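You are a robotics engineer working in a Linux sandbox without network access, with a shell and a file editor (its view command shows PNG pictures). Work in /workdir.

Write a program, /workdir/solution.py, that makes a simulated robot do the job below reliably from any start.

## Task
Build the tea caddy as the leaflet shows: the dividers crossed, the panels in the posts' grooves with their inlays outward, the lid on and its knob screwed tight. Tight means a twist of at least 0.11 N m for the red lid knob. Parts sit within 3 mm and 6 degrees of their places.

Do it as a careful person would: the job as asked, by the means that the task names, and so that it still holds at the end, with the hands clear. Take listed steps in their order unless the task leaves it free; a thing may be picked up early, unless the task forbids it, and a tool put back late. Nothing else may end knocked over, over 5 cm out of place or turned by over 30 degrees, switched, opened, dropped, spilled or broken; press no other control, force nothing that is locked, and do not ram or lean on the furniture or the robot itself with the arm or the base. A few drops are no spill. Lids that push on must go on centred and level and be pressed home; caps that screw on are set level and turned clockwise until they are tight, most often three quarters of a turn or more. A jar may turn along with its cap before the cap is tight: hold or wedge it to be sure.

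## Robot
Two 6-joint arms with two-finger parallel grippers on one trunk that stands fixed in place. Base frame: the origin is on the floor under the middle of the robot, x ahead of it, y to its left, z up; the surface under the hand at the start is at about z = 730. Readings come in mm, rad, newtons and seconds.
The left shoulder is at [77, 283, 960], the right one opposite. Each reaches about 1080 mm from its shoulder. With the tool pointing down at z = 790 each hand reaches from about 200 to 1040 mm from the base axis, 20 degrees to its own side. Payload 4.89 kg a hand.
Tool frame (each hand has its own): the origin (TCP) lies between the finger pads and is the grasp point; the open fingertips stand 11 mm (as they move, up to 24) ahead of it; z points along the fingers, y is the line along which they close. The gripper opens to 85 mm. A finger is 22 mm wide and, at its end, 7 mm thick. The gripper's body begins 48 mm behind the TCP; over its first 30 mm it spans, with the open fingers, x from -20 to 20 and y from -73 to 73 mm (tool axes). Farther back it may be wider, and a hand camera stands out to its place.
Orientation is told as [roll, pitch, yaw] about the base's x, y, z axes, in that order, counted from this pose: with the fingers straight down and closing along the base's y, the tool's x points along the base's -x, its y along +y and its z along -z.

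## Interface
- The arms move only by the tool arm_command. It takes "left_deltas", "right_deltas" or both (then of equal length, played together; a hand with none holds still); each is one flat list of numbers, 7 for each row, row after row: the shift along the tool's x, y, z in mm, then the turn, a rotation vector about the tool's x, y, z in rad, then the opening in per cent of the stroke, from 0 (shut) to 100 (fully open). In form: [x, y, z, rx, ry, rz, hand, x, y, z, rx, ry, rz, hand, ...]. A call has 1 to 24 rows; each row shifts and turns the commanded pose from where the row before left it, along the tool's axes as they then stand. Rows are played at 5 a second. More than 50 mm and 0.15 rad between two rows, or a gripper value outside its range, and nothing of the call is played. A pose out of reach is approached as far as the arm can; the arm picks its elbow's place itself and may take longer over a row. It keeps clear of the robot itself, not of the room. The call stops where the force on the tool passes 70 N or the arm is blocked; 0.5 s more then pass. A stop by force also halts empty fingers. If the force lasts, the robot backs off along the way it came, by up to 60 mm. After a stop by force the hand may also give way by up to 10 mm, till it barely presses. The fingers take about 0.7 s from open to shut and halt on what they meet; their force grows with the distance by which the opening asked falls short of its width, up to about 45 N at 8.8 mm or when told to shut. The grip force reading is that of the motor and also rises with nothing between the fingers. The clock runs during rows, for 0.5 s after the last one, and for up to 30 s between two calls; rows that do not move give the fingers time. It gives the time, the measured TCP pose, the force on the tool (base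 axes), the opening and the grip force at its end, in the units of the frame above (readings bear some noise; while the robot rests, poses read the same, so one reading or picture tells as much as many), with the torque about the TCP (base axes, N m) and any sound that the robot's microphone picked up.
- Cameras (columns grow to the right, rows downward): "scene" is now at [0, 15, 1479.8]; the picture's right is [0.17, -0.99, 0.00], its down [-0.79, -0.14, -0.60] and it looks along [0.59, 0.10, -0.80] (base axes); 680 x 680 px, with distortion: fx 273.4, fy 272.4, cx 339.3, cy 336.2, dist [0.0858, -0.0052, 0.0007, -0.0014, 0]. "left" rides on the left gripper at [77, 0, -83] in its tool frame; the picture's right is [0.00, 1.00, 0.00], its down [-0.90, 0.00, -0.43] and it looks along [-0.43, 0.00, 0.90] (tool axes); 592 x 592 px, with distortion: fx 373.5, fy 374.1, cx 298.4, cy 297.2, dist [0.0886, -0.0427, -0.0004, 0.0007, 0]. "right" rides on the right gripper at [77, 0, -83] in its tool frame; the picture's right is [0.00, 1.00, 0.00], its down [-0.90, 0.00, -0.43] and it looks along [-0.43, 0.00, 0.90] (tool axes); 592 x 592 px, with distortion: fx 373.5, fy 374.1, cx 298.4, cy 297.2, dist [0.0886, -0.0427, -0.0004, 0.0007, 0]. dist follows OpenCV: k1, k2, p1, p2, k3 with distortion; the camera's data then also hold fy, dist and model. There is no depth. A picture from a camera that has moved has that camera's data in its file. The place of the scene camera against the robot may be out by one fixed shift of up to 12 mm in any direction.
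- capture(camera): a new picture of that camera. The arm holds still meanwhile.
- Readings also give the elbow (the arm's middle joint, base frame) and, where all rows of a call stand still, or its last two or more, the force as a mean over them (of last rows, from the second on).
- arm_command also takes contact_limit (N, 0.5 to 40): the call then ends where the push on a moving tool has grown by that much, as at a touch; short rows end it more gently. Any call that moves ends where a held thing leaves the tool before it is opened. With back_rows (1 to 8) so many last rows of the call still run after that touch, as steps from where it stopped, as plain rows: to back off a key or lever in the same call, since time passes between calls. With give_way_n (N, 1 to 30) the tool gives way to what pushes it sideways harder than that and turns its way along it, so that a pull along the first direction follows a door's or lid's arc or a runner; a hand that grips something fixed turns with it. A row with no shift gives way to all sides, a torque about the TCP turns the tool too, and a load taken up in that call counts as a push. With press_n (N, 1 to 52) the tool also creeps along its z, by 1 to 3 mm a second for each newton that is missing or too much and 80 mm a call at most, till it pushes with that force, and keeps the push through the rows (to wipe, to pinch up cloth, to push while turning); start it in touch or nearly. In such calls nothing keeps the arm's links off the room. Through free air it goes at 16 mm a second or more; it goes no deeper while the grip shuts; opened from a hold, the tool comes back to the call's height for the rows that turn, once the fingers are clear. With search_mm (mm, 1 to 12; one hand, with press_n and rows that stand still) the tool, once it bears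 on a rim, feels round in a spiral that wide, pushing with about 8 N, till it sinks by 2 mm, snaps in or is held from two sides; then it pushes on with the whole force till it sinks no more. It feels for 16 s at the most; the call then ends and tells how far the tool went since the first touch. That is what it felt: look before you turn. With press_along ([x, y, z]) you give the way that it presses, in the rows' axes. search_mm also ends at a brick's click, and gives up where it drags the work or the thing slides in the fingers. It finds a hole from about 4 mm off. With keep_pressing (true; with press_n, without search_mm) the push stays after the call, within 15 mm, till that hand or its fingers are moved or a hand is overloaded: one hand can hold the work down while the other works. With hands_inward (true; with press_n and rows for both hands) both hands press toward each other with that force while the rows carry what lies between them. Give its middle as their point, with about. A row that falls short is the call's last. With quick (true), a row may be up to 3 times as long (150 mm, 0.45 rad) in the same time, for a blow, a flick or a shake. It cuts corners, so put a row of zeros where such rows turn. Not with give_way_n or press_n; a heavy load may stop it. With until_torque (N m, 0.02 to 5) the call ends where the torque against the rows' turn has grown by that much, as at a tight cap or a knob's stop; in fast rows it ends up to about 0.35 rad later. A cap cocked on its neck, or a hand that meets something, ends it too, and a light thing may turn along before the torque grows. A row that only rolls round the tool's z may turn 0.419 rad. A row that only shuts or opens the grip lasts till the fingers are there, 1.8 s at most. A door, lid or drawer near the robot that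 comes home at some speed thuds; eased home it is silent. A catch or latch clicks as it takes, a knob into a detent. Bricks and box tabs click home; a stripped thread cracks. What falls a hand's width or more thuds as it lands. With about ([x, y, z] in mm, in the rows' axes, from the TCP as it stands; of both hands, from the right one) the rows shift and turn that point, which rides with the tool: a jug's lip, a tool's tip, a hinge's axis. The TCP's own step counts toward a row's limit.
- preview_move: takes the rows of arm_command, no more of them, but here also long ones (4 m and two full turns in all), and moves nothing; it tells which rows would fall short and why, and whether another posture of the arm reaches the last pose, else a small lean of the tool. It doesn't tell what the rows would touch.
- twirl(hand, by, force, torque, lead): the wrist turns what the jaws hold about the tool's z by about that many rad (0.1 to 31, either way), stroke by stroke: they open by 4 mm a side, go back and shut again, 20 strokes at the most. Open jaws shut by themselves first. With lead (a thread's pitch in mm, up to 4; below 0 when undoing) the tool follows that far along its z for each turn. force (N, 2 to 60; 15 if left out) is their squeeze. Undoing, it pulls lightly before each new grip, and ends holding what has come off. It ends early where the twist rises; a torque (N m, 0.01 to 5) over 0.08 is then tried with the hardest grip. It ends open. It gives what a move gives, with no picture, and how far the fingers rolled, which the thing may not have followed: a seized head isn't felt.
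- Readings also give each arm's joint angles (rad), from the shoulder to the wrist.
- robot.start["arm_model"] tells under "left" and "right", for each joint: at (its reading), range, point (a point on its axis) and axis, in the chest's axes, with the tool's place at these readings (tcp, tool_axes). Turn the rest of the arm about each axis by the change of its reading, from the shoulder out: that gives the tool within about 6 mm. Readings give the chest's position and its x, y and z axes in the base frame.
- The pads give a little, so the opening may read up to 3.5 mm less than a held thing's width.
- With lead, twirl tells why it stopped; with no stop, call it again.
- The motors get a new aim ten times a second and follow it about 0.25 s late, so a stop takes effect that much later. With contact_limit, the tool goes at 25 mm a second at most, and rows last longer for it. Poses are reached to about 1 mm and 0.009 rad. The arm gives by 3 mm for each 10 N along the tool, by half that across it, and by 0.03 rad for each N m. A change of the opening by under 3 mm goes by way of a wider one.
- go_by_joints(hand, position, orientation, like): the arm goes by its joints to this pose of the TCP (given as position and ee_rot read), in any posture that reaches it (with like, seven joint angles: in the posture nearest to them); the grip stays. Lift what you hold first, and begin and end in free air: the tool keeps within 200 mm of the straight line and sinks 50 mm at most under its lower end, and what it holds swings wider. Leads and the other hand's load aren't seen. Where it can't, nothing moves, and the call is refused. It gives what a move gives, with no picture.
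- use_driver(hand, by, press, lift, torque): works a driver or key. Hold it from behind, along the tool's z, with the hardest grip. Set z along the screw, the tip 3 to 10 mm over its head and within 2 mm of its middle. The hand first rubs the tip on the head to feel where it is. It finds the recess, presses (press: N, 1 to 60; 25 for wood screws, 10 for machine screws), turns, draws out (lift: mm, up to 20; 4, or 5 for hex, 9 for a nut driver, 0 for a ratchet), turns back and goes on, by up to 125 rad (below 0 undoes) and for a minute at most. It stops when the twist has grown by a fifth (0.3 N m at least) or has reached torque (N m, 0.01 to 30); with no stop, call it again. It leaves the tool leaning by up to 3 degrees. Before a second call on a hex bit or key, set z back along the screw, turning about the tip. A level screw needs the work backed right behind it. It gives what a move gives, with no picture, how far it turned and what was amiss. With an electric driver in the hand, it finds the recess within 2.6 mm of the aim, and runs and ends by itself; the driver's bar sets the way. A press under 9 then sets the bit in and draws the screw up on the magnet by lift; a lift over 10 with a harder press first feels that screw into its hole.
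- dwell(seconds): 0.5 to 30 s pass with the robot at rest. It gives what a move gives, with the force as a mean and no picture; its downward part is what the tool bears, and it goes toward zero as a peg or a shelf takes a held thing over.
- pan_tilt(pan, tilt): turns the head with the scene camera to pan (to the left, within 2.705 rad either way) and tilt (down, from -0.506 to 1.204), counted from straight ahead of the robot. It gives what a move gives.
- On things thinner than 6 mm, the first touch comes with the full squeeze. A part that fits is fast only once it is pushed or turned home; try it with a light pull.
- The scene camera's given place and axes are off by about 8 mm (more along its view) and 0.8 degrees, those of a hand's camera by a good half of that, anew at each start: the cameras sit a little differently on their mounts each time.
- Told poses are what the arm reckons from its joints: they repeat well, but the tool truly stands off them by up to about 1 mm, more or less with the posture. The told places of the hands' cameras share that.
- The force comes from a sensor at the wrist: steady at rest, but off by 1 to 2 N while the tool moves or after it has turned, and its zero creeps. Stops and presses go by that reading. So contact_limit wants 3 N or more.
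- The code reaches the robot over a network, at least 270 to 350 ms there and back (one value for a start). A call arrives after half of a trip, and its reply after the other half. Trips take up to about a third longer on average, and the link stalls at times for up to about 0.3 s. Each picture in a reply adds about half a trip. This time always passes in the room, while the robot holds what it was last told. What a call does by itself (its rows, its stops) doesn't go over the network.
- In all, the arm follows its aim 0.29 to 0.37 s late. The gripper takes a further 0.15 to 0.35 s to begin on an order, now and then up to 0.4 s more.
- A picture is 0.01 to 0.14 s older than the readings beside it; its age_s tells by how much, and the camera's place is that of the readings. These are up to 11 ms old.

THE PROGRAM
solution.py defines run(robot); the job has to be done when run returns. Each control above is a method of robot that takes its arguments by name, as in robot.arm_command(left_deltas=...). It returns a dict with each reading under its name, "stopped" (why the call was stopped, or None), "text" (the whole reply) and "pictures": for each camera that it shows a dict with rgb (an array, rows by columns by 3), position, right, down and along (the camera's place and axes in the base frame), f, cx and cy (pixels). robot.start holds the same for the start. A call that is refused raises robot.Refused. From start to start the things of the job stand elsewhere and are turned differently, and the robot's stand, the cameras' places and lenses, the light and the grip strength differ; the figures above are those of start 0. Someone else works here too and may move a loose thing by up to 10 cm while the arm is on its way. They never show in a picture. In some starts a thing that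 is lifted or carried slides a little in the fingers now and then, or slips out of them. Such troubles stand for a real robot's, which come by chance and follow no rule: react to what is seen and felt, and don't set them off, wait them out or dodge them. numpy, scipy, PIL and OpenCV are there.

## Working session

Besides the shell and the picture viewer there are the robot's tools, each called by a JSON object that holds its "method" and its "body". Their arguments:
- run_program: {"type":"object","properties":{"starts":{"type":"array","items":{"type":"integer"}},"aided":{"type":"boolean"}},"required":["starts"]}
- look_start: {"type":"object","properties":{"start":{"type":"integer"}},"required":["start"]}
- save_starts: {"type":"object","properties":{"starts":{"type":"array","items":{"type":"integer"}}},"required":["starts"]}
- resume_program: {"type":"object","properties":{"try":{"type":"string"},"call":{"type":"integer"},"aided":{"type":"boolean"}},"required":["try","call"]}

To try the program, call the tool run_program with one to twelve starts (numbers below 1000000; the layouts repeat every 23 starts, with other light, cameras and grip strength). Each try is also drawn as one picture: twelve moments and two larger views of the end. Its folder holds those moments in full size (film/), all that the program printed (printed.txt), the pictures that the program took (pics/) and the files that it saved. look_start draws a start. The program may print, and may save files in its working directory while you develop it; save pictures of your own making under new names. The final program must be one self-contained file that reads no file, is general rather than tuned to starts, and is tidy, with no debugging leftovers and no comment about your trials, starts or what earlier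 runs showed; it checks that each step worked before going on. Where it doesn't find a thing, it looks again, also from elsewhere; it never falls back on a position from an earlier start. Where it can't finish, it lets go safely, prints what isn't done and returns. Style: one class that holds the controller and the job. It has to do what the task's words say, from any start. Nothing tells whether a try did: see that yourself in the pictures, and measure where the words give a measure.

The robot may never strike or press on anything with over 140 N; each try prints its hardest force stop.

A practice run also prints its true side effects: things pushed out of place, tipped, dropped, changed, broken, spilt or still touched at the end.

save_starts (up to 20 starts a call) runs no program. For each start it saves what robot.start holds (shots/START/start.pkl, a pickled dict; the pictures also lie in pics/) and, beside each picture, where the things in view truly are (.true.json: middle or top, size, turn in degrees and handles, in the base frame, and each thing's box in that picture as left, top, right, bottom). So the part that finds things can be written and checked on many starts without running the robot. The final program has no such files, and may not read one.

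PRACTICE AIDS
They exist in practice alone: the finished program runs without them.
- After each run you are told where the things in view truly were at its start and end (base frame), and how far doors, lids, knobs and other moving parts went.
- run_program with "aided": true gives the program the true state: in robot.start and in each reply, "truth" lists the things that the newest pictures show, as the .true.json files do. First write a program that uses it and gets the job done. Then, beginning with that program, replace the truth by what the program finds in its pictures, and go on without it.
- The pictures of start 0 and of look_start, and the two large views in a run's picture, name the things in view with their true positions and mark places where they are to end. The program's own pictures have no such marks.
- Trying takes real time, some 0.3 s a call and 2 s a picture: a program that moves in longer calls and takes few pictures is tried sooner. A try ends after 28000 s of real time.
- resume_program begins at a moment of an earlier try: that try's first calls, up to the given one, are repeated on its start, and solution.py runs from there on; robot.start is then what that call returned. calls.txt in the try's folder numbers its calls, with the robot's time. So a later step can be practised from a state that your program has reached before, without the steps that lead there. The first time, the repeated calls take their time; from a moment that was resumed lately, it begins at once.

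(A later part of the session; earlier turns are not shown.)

```bash
cd /workdir; ls runs/004_start4 runs/004_start4/*/ ; head -c 2500 runs/004_start4/printed.txt; cat runs/004_start4/calls.txt | cut -c1-150 | head -20
```

```text
runs/004_start4:
base0.pkl
base0.png
base1.pkl
base1.png
calls.txt
div0.pkl
div0.png
div1.pkl
div1.png
film
film.png
knob0.pkl
knob0.png
leaf0.pkl
leaf0.png
leaf1.pkl
leaf1.png
leaf2.pkl
leaf2.png
leaf3.pkl
leaf3.png
leaf4.pkl
leaf4.png
leaf5.pkl
leaf5.png
leaf6.pkl
leaf6.png
lid0.pkl
lid0.png
pan0.pkl
pan0.png
pics
post0.pkl
post0.png
post1.pkl
post1.png
post2.pkl
post2.png
printed.txt
solution.py

runs/004_start4/film/:
00_0s.png
01_6s.png
02_13s.png
03_13s.png
04_20s.png
05_25s.png
06_31s.png
07_37s.png
08_45s.png
09_45s.png
10_50s.png
11_52s.png

runs/004_start4/pics/:
000_left.json
000_left.png
000_right.json
000_right.png
000_scene.json
000_scene.png
002_right.json
002_right.png
004_right.json
004_right.png
007_right.json
007_right.png
009_right.json
009_right.png
011_right.json
011_right.png
014_right.json
014_right.png
016_right.json
016_right.png
020_left.json
020_left.png
022_left.json
022_left.png
025_left.json
025_left.png
028_left.json
028_left.png
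030_left.json
030_left.png
033_left.json
033_left.png
035_left.json
035_left.png
038_left.json
038_left.png
040_right.json
040_right.png
044_right.json
044_right.png
dict_keys(['stopped', 'text', 'time', 'left_position', 'left_ee_rot', 'left_force', 'left_wrist_torque', 'left_finger_gap', 'left_gripper_force', 'left_joint angles', 'left_elbow', 'right_position', 'right_ee_rot', 'right_force', 'right_wrist_torque', 'right_finger_gap', 'right_gripper_force', 'right_joint angles', 'right_elbow', 'chest position', 'chest axes', 'head pan, tilt', 'truth', 'pictures', 'arm_model'])
right to [ 800.   26. 1106.] got [799.7, 25.9, 1107.5] None []
taken
[{'name': 'grooved corner post', 'centre': [858.0, 64.0, 772.0], 'size': [22.0, 22.0, 66.0], 'yaw': -118.0, 'tilt': 0, 'foot_top_z': [739.0, 805.0]}, {'name': 'inlaid side panel', 'centre': [824.0, 371.0, 767.0], 'size': [109.0, 7.0, 56.0], 'yaw': -135.0, 'tilt': 0, 'foot_top_z': [739.0, 795.0]}, {'name': 'slotted divider', 'centre': [923.0, 470.0, 759.0], 'size': [111.0, 5.0, 40.0], 'yaw': -135.0, 'tilt': 0, 'foot_top_z': [739.0, 779.0]}, {'name': 'grooved corner post', 'centre': [632.0, 304.0, 763.0], 'size': [22.0, 22.0, 66.0], 'yaw': -64.0, 'tilt': 0, 'foot_top_z': [730.0, 796.0]}, {'name': 'inlaid side panel', 'centre': [872.0, 323.0, 767.0], 'size': [109.0, 7.0, 56.0], 'yaw': -135.0, 'tilt': 0, 'foot_top_z': [739.0, 795.0]}, {'name': 'slotted divider', 'centre': [971.0, 422.0, 759.0], 'size': [111.0, 5.0, 40.0], 'yaw': -135.0, 'tilt': 0, 'foot_top_z': [739.0, 779.0]}, {'name': 'grooved corner post', 'centre': [522.0, -58.0, 772.0], 'size': [22.0, 22.0, 66.0], 'yaw': -74.0, 'tilt': 0, 'foot_top_z': [739.0, 805.0]}, {'name': 'inlaid side panel', 'centre': [920.0, 275.0, 767.0], 'size': [109.0, 7.0, 56.0], 'yaw': -135.0, 'tilt':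 0, 'foot_top_z': [739.0, 795.0]}, {'name': 'slotted divider', 'centre': [1019.0, 374.0, 759.0], 'size': [111.0, 5.0, 40.0], 'yaw': -135.0, 'tilt': 180, 'foot_top_z': [739.0, 779.0]}, {'name': 'grooved corner post', 'centre': [467.0, -25.0, 772.0], 'size': [22.0, 22.0, 66.0], 'yaw': 35.0, 'tilt': 0, 'foot_top_z': [739.0, 805.0]}, {'name': 'inlaid side panel', 'centre': [968.0, 227.0, 767.0], 'size': [109.0, 7.0, 56.0], 'yaw': -135.0, 'tilt': 0, 'foot_top_z': [739.0, 795.0]}, {'name': 'slotted divider', 'centre': [1067.0, 326.0, 759.0], 'size': [111.0, 5.0, 40.0], 'yaw': -135.0, 'tilt': 180, 'foot_top_z': [739.0, 779.0]}, {'name': 'veneered caddy lid', 'centre': [694.0, -92.0, 756.0], 'size': [150.0, 150.0, 35.0], 'yaw': 48.0, 'tilt': 0, 'foot_top_z': [739.0, 774.0]}, {'name': 'red lid knob', 'centre': [437.0, -106.0, 745.0], 'size': [30.0, 30.0, 30.0], 1 2.2 s arm_command
2 2.5 s capture
3 4.1 s arm_command
4 4.4 s capture
5 6.2 s arm_command
6 6.5 s capture
7 8.7 s arm_command
8 8.9 s capture
9 10.8 s arm_command
10 11.1 s capture
11 13.3 s arm_command
12 13.6 s capture
13 15.3 s arm_command
14 15.6 s capture
15 19.7 s arm_command
16 22.2 s arm_command
17 22.5 s capture
18 24.5 s arm_command
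19 24.8 s capture
20 28.4 s arm_command
```

View /workdir/runs/004_start4/film.png

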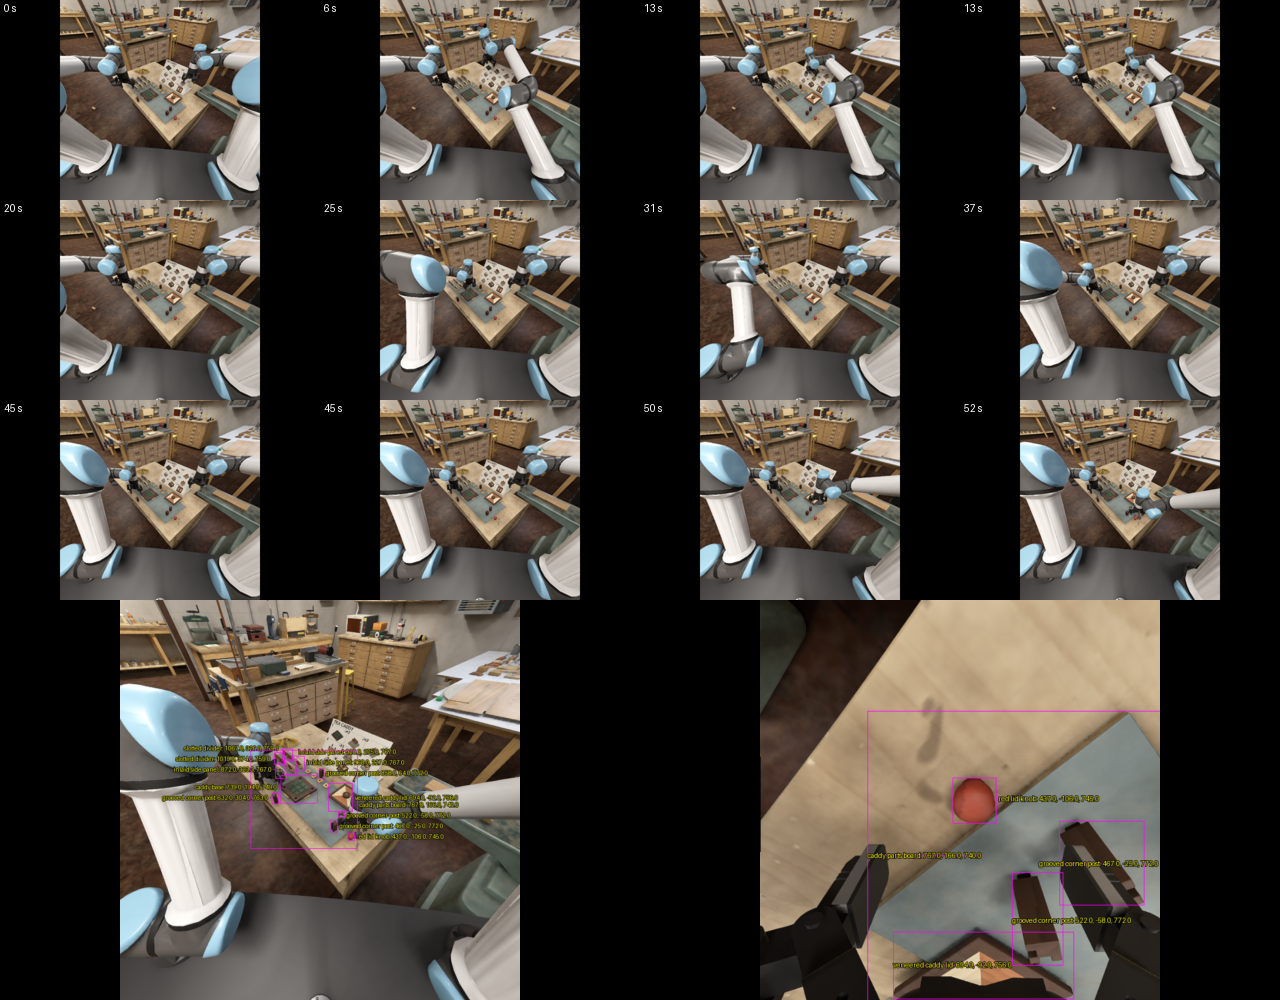

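```bash
cd /workdir; cat > mont.py <<'E'
import sys
from PIL import Image
def mont(files,out,cols=2,scale=1.0):
    ims=[Image.open(f).convert('RGB') for f in files]
    w,h=[int(v*scale) for v in ims[0].size]
    M=Image.new('RGB',(w*cols,h*((len(ims)+cols-1)//cols)))
    for i,im in enumerate(ims): M.paste(im.resize((w,h),Image.LANCZOS),((i%cols)*w,(i//cols)*h))
    M.save(out)
if __name__=='__main__':
    mont(sys.argv[4:],sys.argv[1],int(sys.argv[2]),float(sys.argv[3]))
E
d=runs/004_start4; python3 mont.py m1.png 1 2 $d/leaf0.png; python3 mont.py m2.png 2 1.3 $d/leaf2.png $d/leaf3.png $d/leaf5.png $d/leaf4.png
```

```text
(no output)
```

View /workdir/m1.png

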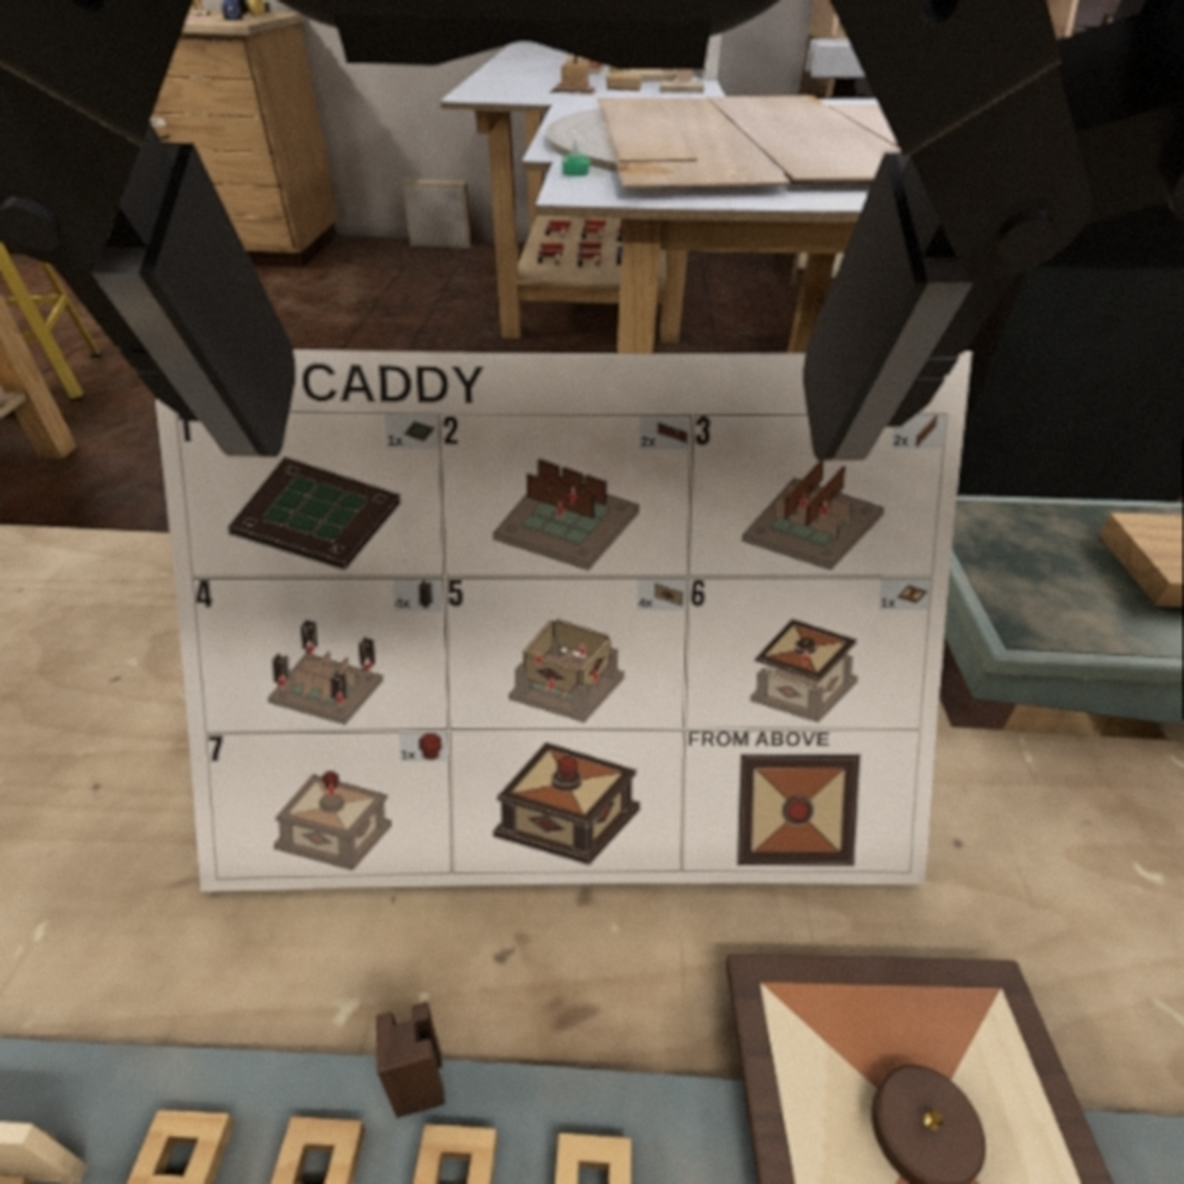

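View /workdir/m2.png

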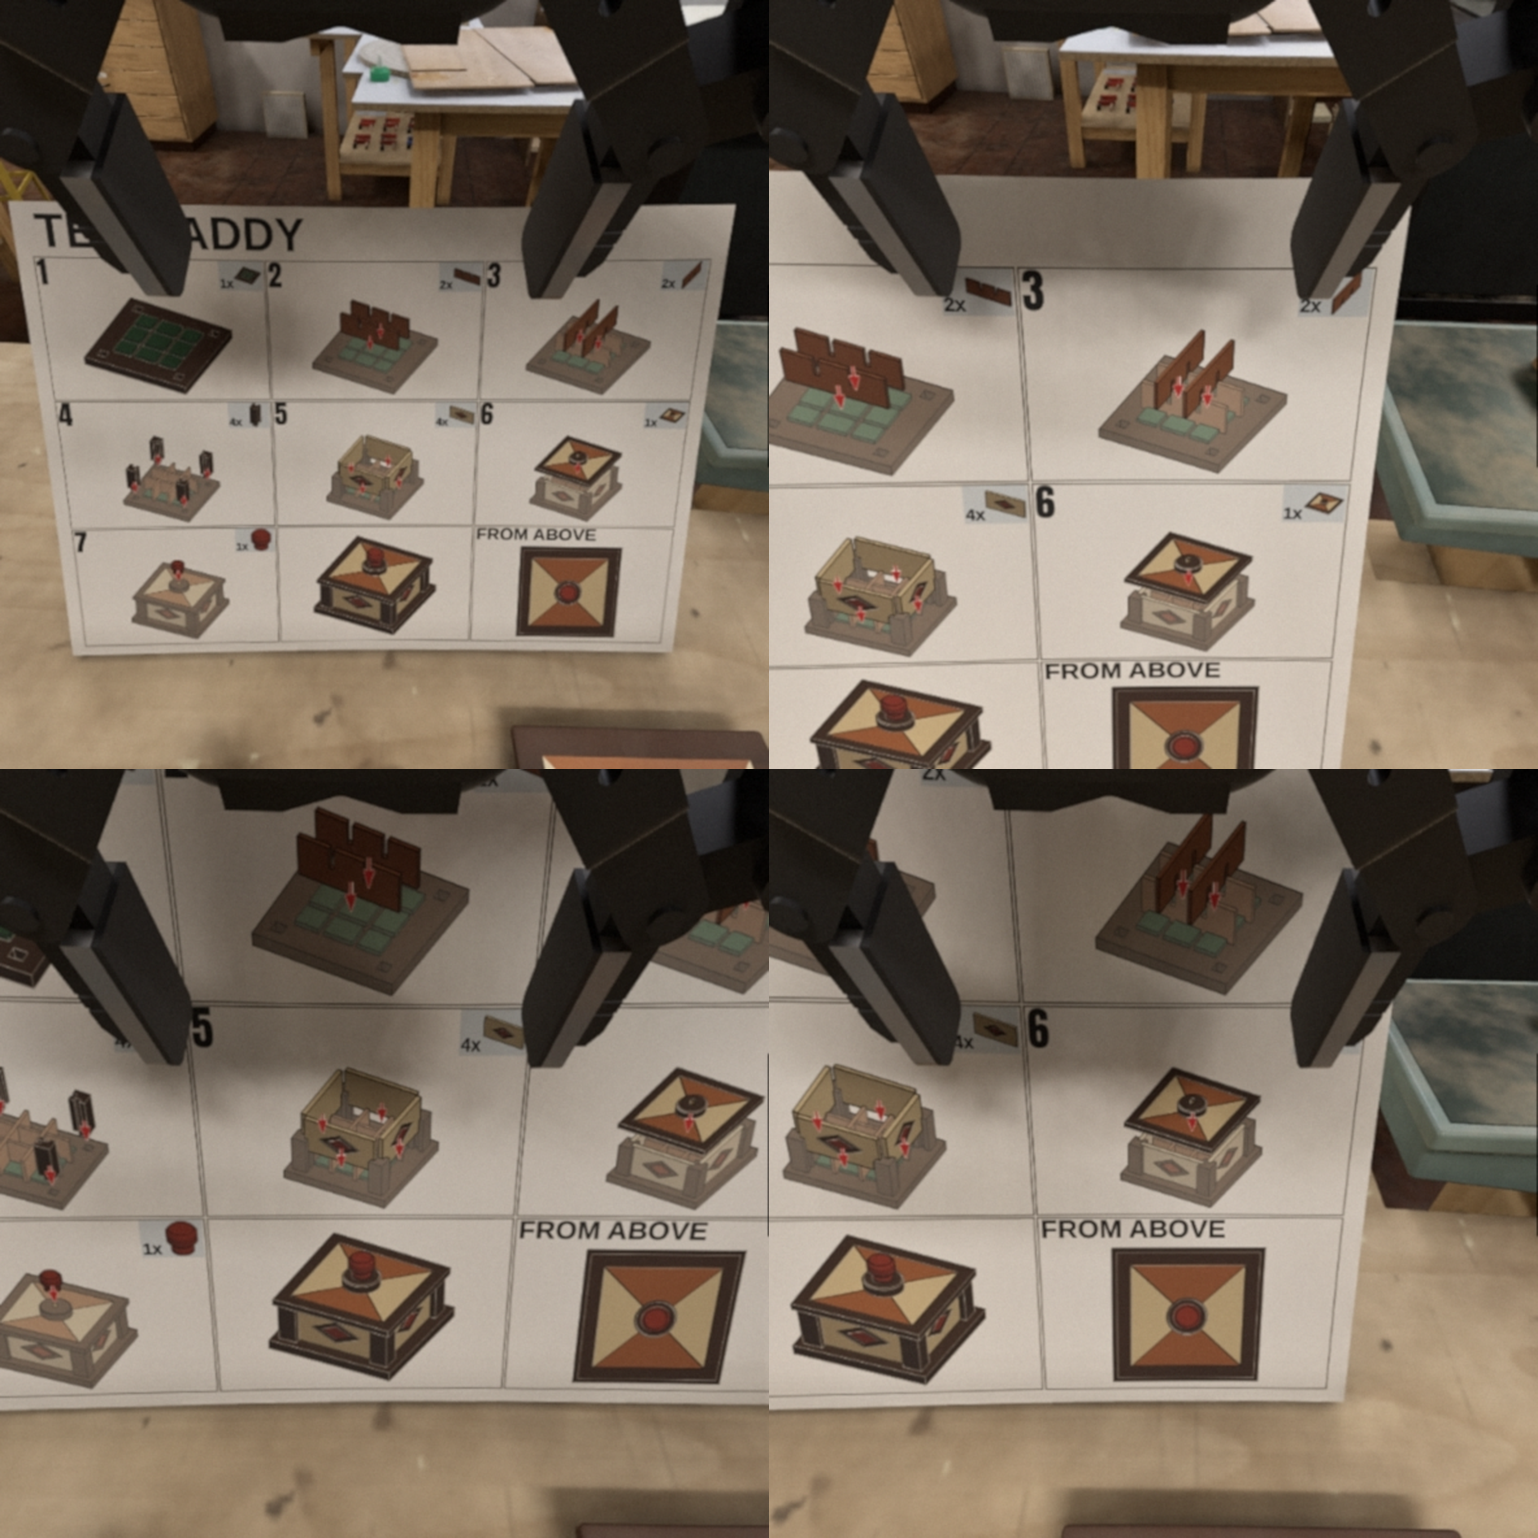

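```bash
cd /workdir; d=runs/004_start4; python3 mont.py m1.png 2 1.4 $d/base0.png $d/base1.png $d/pan0.png $d/div0.png; python3 mont.py m2.png 3 1.0 $d/div1.png $d/post0.png $d/post1.png $d/post2.png $d/lid0.png $d/knob0.png
```

```text
(no output)
```

View /workdir/m1.png

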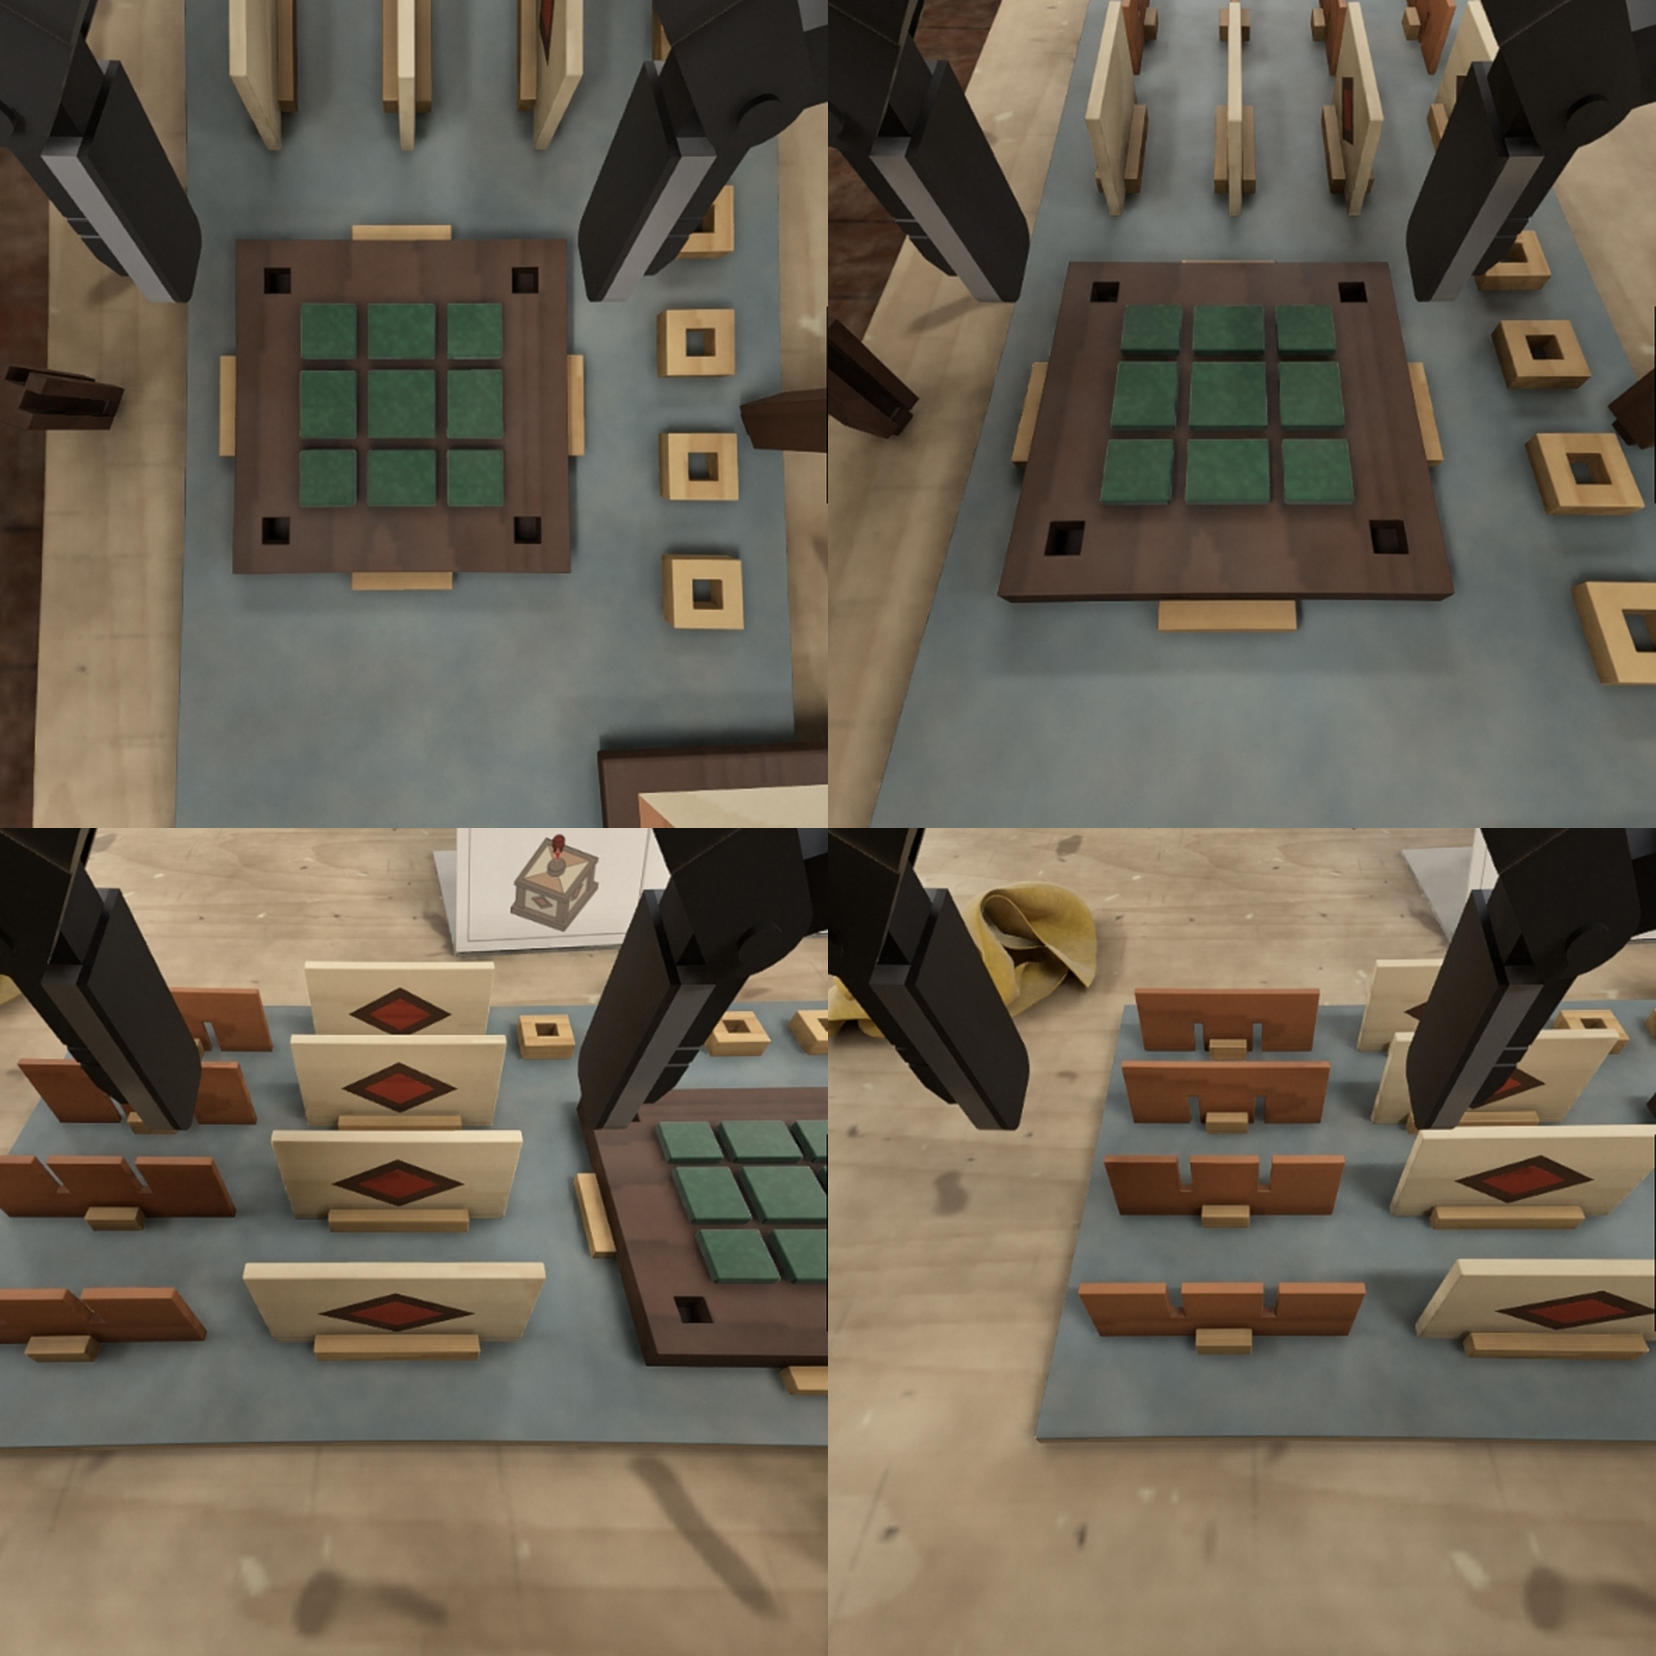

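View /workdir/m2.png

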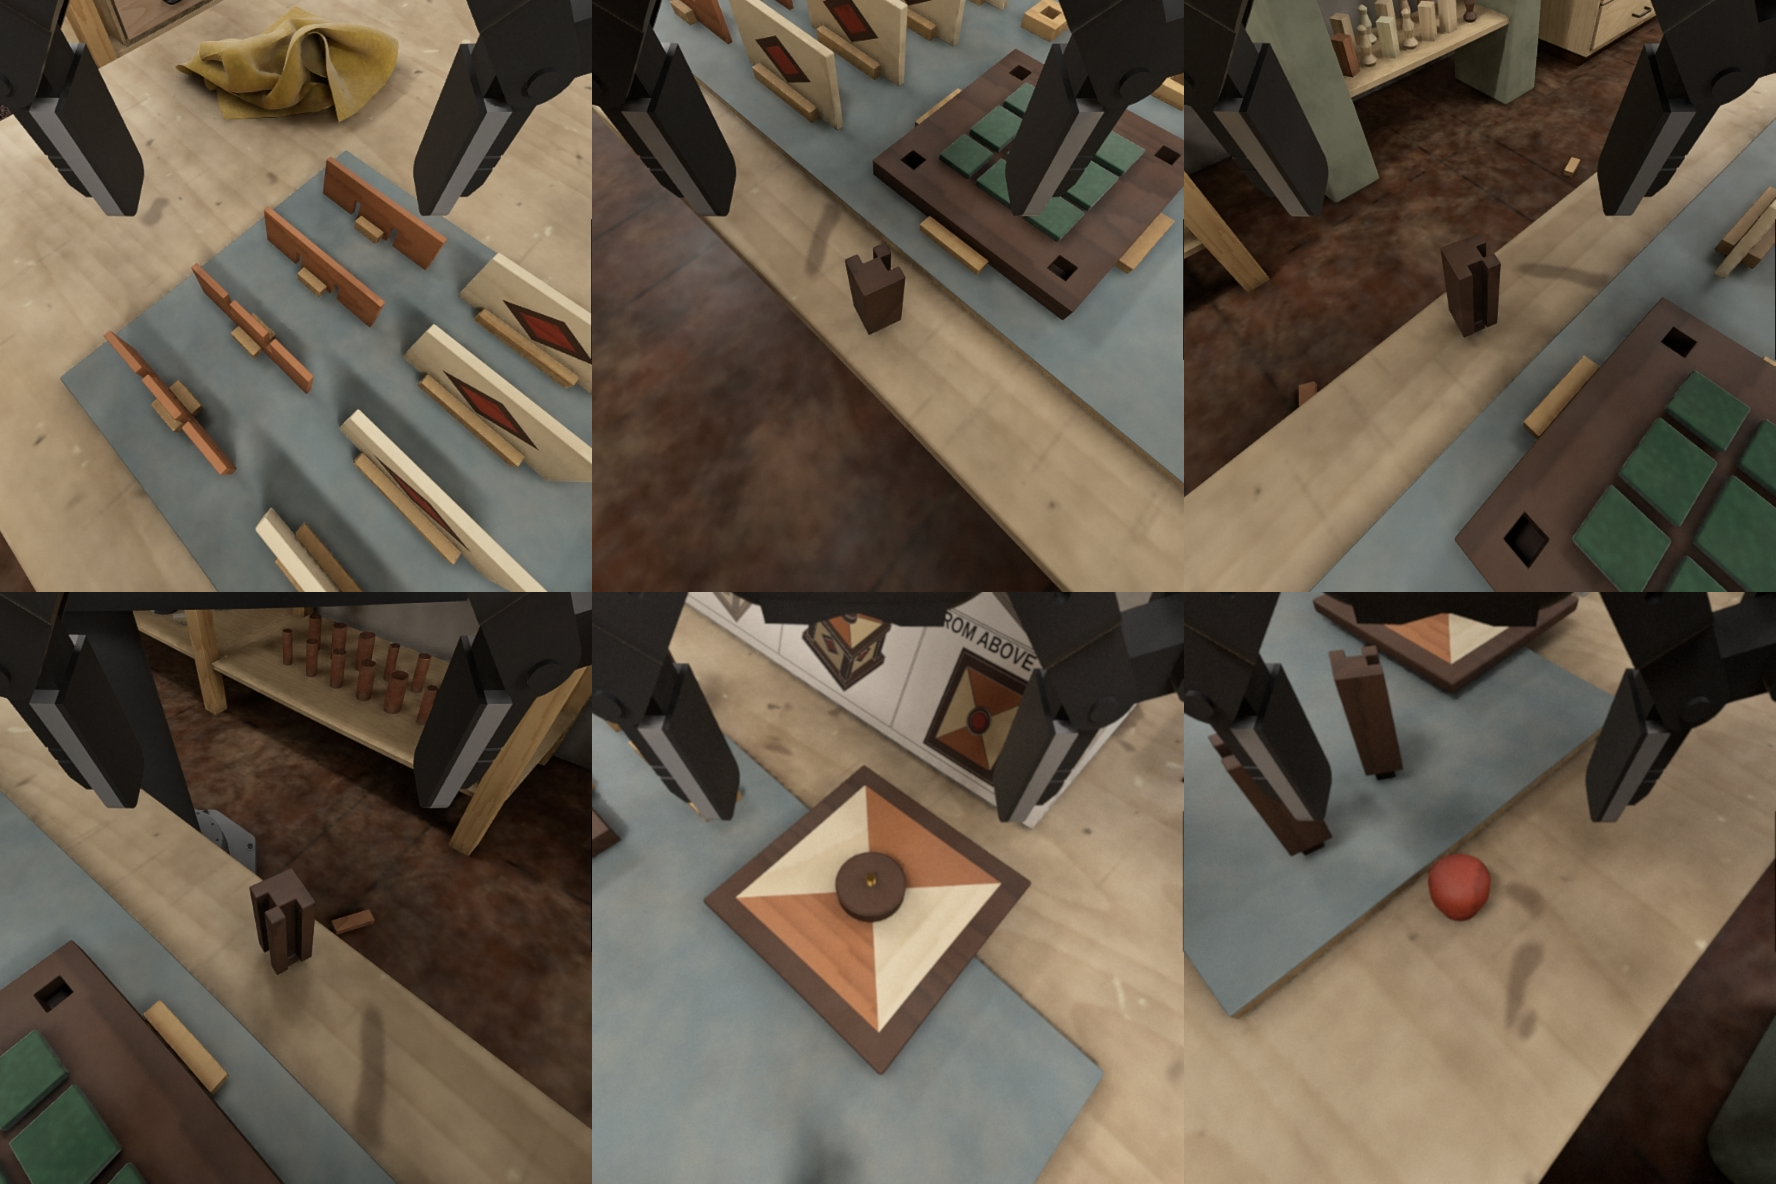

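```bash
cd /workdir; cat > lib.py <<'E'
import numpy as np, cv2, json, pickle
from scipy.spatial.transform import Rotation as Rot
from PIL import Image
def loadpic(stem):
    d=json.load(open(stem+'.json')); d['rgb']=np.array(Image.open(stem+'.png').convert('RGB')); return d
def cam(p):
    R=np.array([p['right'],p['down'],p['along']],float).T
    u,s,v=np.linalg.svd(R); return np.array(p['position'],float),u@v
def proj(p,X,pose=None):
    t,R=pose or cam(p)
    q=(np.asarray(X,float)-t)@R
    x,y=q[...,0]/q[...,2],q[...,1]/q[...,2]
    k1,k2,p1,p2,k3=p['dist']; r=x*x+y*y; g=1+r*(k1+r*(k2+r*k3))
    return np.stack([p['f']*(x*g+2*p1*x*y+p2*(r+2*x*x))+p['cx'],p['fy']*(y*g+p1*(r+2*y*y)+2*p2*x*y)+p['cy']],-1)
def Rz(a): return Rot.from_euler('z',a).as_matrix()
def rect(p,o,ex,ey,W,H,s,pose=None):
    u,v=np.meshgrid((np.arange(int(W*s))+.5)/s-W/2,(np.arange(int(H*s))+.5)/s-H/2)
    m=proj(p,np.array(o)+u[...,None]*ex+v[...,None]*ey,pose).astype(np.float32)
    return cv2.remap(p['rgb'],m[...,0],m[...,1],cv2.INTER_CUBIC)
E
cat > t1.py <<'E'
from lib import *
p=pickle.load(open('runs/004_start4/base0.pkl','rb'))
R=Rz(np.radians(-135))
im=rect(p,[739,194,757],R[:,0],-R[:,1],360,360,4)
im=cv2.convertScaleAbs(im,alpha=1.5)
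for k in range(-180,181,20):
    c=int((k+180)*4)
    cv2.line(im,(c,0),(c,15),(255,255,0));cv2.line(im,(0,c),(15,c),(255,255,0))
    cv2.putText(im,str(k),(c-10,30),0,.4,(255,255,0));cv2.putText(im,str(-k),(18,c+4),0,.4,(255,255,0))
Image.fromarray(im).save('m1.png')
E
python3 t1.py; python3 - <<'E'
from PIL import Image
im=Image.open('/workdir/shots/1/pics/000_scene.png')
M=Image.new('RGB',(1600,800))
M.paste(im.crop((60,110,260,310)).resize((800,800),Image.LANCZOS),(0,0))
M.paste(im.crop((370,120,570,320)).resize((800,800),Image.LANCZOS),(800,0)); M.save('/workdir/m2.png')
E
```

```text
(no output)
```

View /workdir/m1.png

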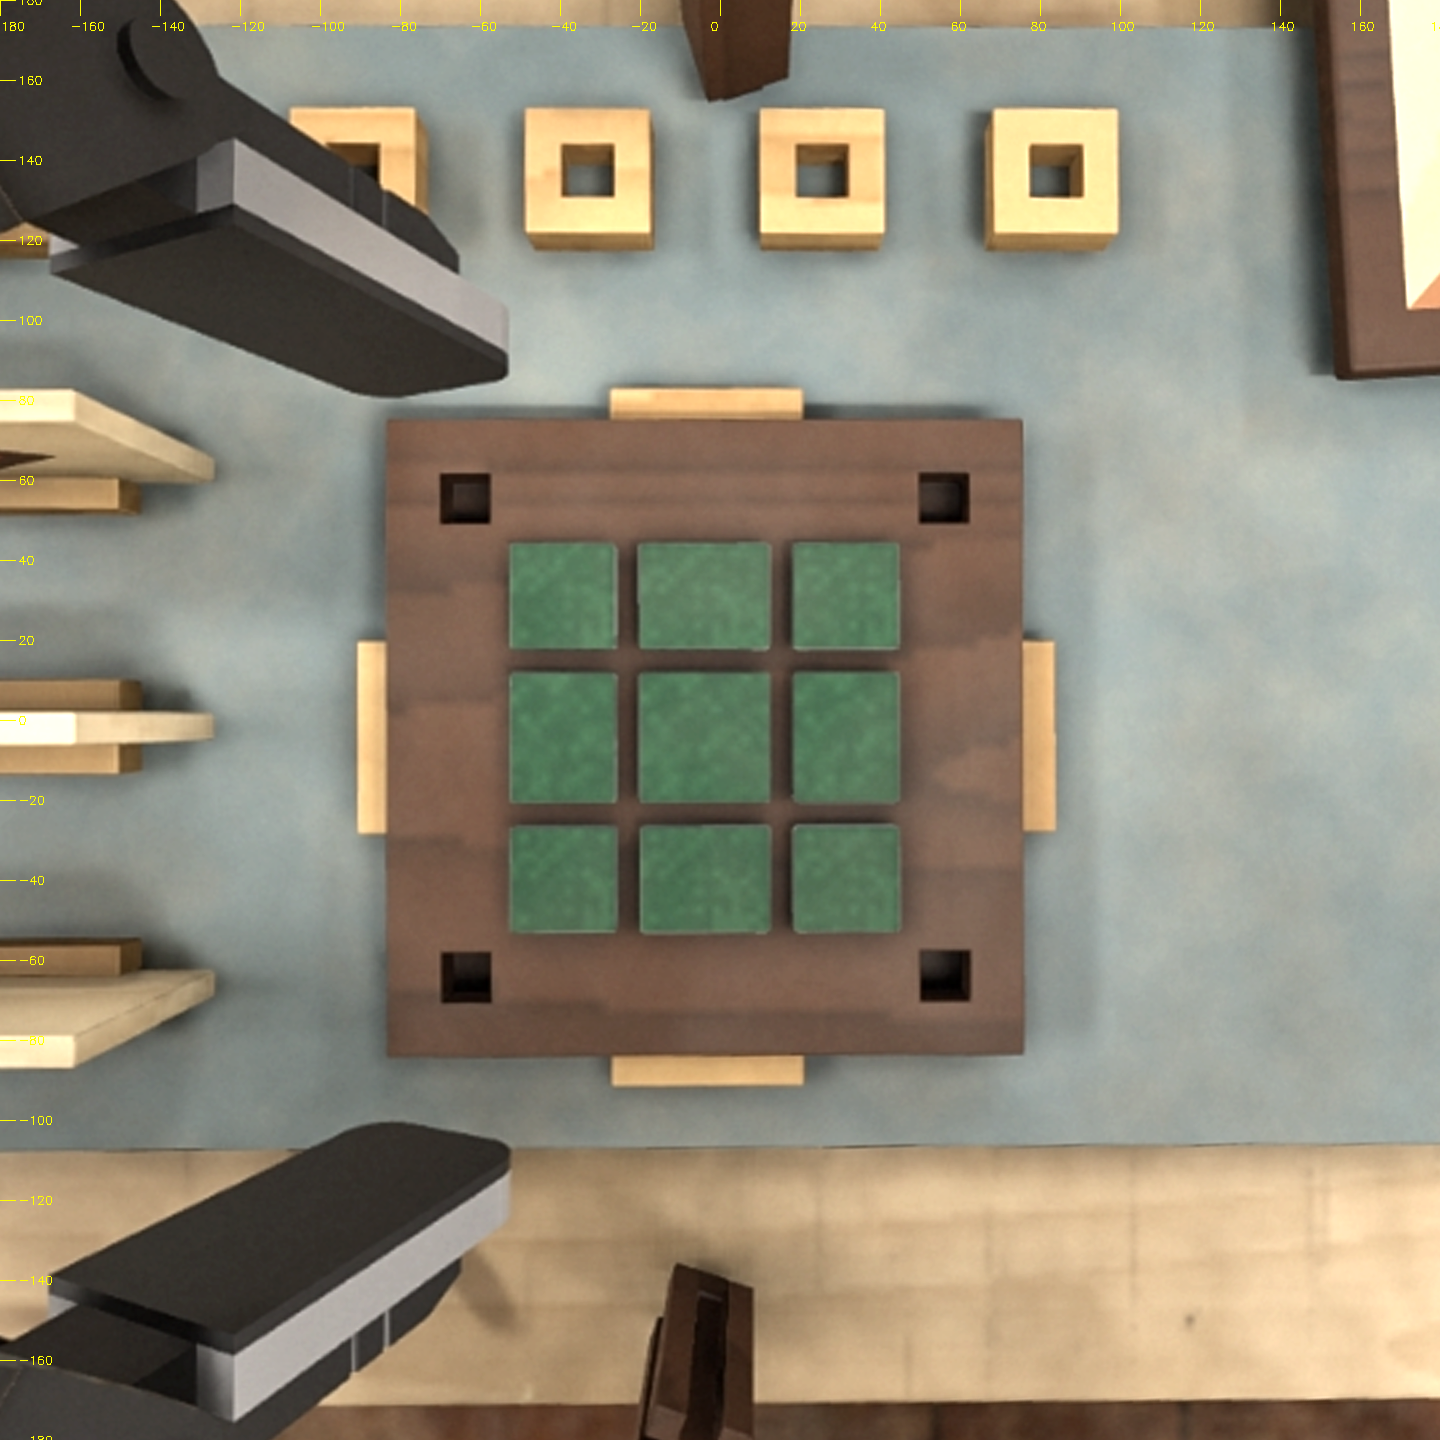

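```bash
cd /workdir; cat > dev.py <<'E'
import numpy as np, pickle, cv2
from scipy.spatial.transform import Rotation as Rot
from PIL import Image
R0=np.diag([-1.,1,-1])
rad=np.radians
def Rof(r): return Rot.from_euler('xyz',r).as_matrix()@R0
def Rz(a): return Rot.from_euler('z',a).as_matrix()
def Ry(a): return Rot.from_euler('y',a).as_matrix()
def Rx(a): return Rot.from_euler('x',a).as_matrix()
def wrap(a): return (a+np.pi)%(2*np.pi)-np.pi
def tool(yaw,pitch=0,roll=0): return Rz(rad(yaw))@Ry(rad(-pitch))@Rx(rad(roll))@R0
def ik(h,p,R):
    sg=1 if h=='left' else -1
    B=np.array([60,420*sg,960.]); z=R[:,2]; W=p-242*z-B
    r=np.hypot(W[0],W[1]); phi=np.arctan2(W[1],W[0])+sg*np.arcsin(134/r)
    n=np.array([-np.sin(phi),np.cos(phi),0]); f=np.array([n[1],-n[0],0])
    u=np.cross(z,n); s5=np.linalg.norm(u); u/=s5
    w1=W-100*u; d=np.hypot(w1@f,w1[2])
    rho=np.arctan2(-np.cross(-u,R[:,0])@z,-u@R[:,0])
    return dict(phi=phi,d=d,rho=rho,s5=s5,w1=w1+B,u=u)
class C:
    def __init__(s,robot):
        s.r=robot; s.last=robot.start; s.g={h:float(np.clip(robot.start[h+'_finger_gap']/.85,0,100)) for h in ('left','right')}
    def pose(s,h): return np.array(s.last[h+'_position'],float),Rof(s.last[h+'_ee_rot'])
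    def cmd(s,h,rows,**kw):
        for i in range(0,len(rows),24):
            s.last=s.r.arm_command(**{h+'_deltas':[float(x) for r in rows[i:i+24] for x in r]},**kw)
            if s.last['stopped']: break
        return s.last
    def split(s,h,p,R):
        z=R[:,2]; ax=np.cross([0,0,-1],z); a=np.arctan2(np.linalg.norm(ax),-z[2]); t=ax/(np.linalg.norm(ax)+1e-12)*a
        M=Rot.from_rotvec(-t).as_matrix()@R@R0; y=np.arctan2(M[1,0],M[0,0]); k=ik(h,p,R); ref=k['phi']+k['rho']
        return np.r_[p,t[:2],ref+wrap(y-ref)]
    def move(s,h,p,R,step=45,say=True,**kw):
        p=np.array(p,float);p0,Ra=s.pose(h)
        a,b=s.split(h,p0,Ra),s.split(h,p,R)
        n=int(max(1,np.ceil(np.linalg.norm(p-p0)/step),np.ceil(np.linalg.norm((b-a)[3:])/0.13)))
        rows=[];Rc=Ra
        for i in range(1,n+1):
            q=a+(b-a)*i/n; Rn=Rot.from_rotvec([q[3],q[4],0]).as_matrix()@Rz(q[5])@R0
            rows.append(list(Rc.T@(p-p0)/n)+list(Rot.from_matrix(Rc.T@Rn).as_rotvec())+[s.g[h]]); Rc=Rn
        s.cmd(h,rows,**kw)
        p1,R1=s.pose(h)
        if say: print(h,'to',np.round(p,1),'err',np.round(p1-p,1),np.round(Rot.from_matrix(R1@R.T).as_rotvec(),3),'d %.0f rho %.2f'%(ik(h,p,R)['d'],ik(h,p,R)['rho']),'F',s.last[h+'_force'],s.last['stopped'])
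    def grip(s,h,mm):
        s.g[h]=mm/.85; s.cmd(h,[[0]*6+[s.g[h]]]); print('grip',mm,s.last[h+'_finger_gap'],s.last[h+'_gripper_force'],s.last[h+'_force'],s.last['stopped'])
    def snap(s,h,name):
        c=s.r.capture(camera=h); pic=dict(c['pictures'][h]); pic['read']={k:v for k,v in s.last.items() if k not in('pictures','text')}; pic['truth']=c.get('truth'); pic['hand']=h
        Image.fromarray(pic['rgb'][::-1,::-1] if h!='scene' else pic['rgb']).save(name+'.png'); pickle.dump(pic,open(name+'.pkl','wb')); return pic
    def look(s,h,target,dist,yaw,elev,name,roll=0):
        R=tool(yaw,90-elev-25.47,roll); a=R@np.array([-.43,0,.9028])
        s.move(h,np.array(target)-a*dist-R@np.array([77,0,-83]),R)
        return s.snap(h,name)
E
cat > exp.py <<'E'
def run(robot):
    c=C(robot); L='left'; Rr='right'
    B=[739,194,757]
    c.move(Rr,[550,-300,1000],R0)
    for i,(d,y,e,r) in enumerate([(250,45,64.5,0),(250,135,64.5,0),(250,-45,64.5,0),(250,-135,64.5,0),(200,-90,80,0),(200,0,85,0),(220,90,50,15),(330,0,64,-15)]):
        c.look(L,B,d,y,e,'cal%d'%i,r)
    # small moves
    c.move(L,[739,194,880],tool(45))
    for k in range(3): c.move(L,[739,194,880],tool(45))
    for d in [.3,.6,.9,.6,.3,0]: c.move(L,[739+d,194,880],tool(45))
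    print(c.last['text'])
    # standing post
    P=[556,229,770]
    for i,(d,y,e) in enumerate([(175,-72,64.5),(175,18,64.5),(175,108,64.5),(175,-150,64.5),(170,18,85)]):
        c.look(L,P,d,y,e,'post%d'%i)
    c.move(L,[556,229,880],tool(18)); c.grip(L,45); c.move(L,[556,229,805],tool(18)); c.snap(L,'post_pre')
    c.move(L,[556,229,796],tool(18)); c.grip(L,0); c.move(L,[556,229,900],tool(18)); c.snap(L,'post_held')
    c.move(L,[600,100,1050],tool(0))
    # other camera looks at the held post
    c.move(Rr,[600,-200,1050],tool(90,40))
    c.look(Rr,[600,100,1010],200,90,15,'hp0')
    c.look(Rr,[600,100,1090],320,90,0,'hp1')
    c.move(L,[600,100,1050],tool(90)); c.snap(Rr,'hp2')
    c.move(L,[600,100,1050],tool(-90)); c.snap(Rr,'hp3')
    c.look(Rr,[600,100,1015],160,90,0,'hp4')
    c.move(L,[600,100,1050],tool(0));c.snap(Rr,'hp5')
    c.move(L,[600,100,1050],tool(90));c.snap(Rr,'hp6')
    c.move(L,[600,100,1050],tool(-135));c.snap(Rr,'hp7')
    c.move(Rr,[600,-200,1050],tool(90,40))
    c.move(L,[600,350,1000],tool(0))
    c.move(Rr,[600,-150,950],tool(0))
    for i,(d,y,e) in enumerate([(180,-28,64.5),(180,62,64.5),(180,-118,75),(180,150,75)]):
        c.look(Rr,[713,-85,750],d,y,e,'lie%d'%i)
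    for i,(d,y,e) in enumerate([(170,9,64.5),(170,99,60),(170,-81,60)]):
        c.look(Rr,[408,-161,745],d,y,e,'knob%d'%i)
    c.move(Rr,[500,0,950],tool(0))
    for i,(d,y,e) in enumerate([(220,39,64.5),(220,129,55),(200,-51,85)]):
        c.look(Rr,[532,80,756],d,y,e,'lid%d'%i)
    c.move(Rr,[532,80,850],tool(39)); c.move(Rr,[532,80,778],tool(39),contact_limit=8); c.snap(Rr,'lid_pre'); c.grip(Rr,0)
    c.move(Rr,[532,80,900],tool(39)); c.snap(Rr,'lid_held')
    c.move(Rr,[600,-50,1080],tool(90))
    c.look(L,[600,-50,1060],260,-90,0,'lidside')
    c.move(Rr,[600,-50,1080],tool(90,45)); c.snap(L,'lidunder')
E
cat dev.py exp.py > solution.py
```

```text
(no output)
```

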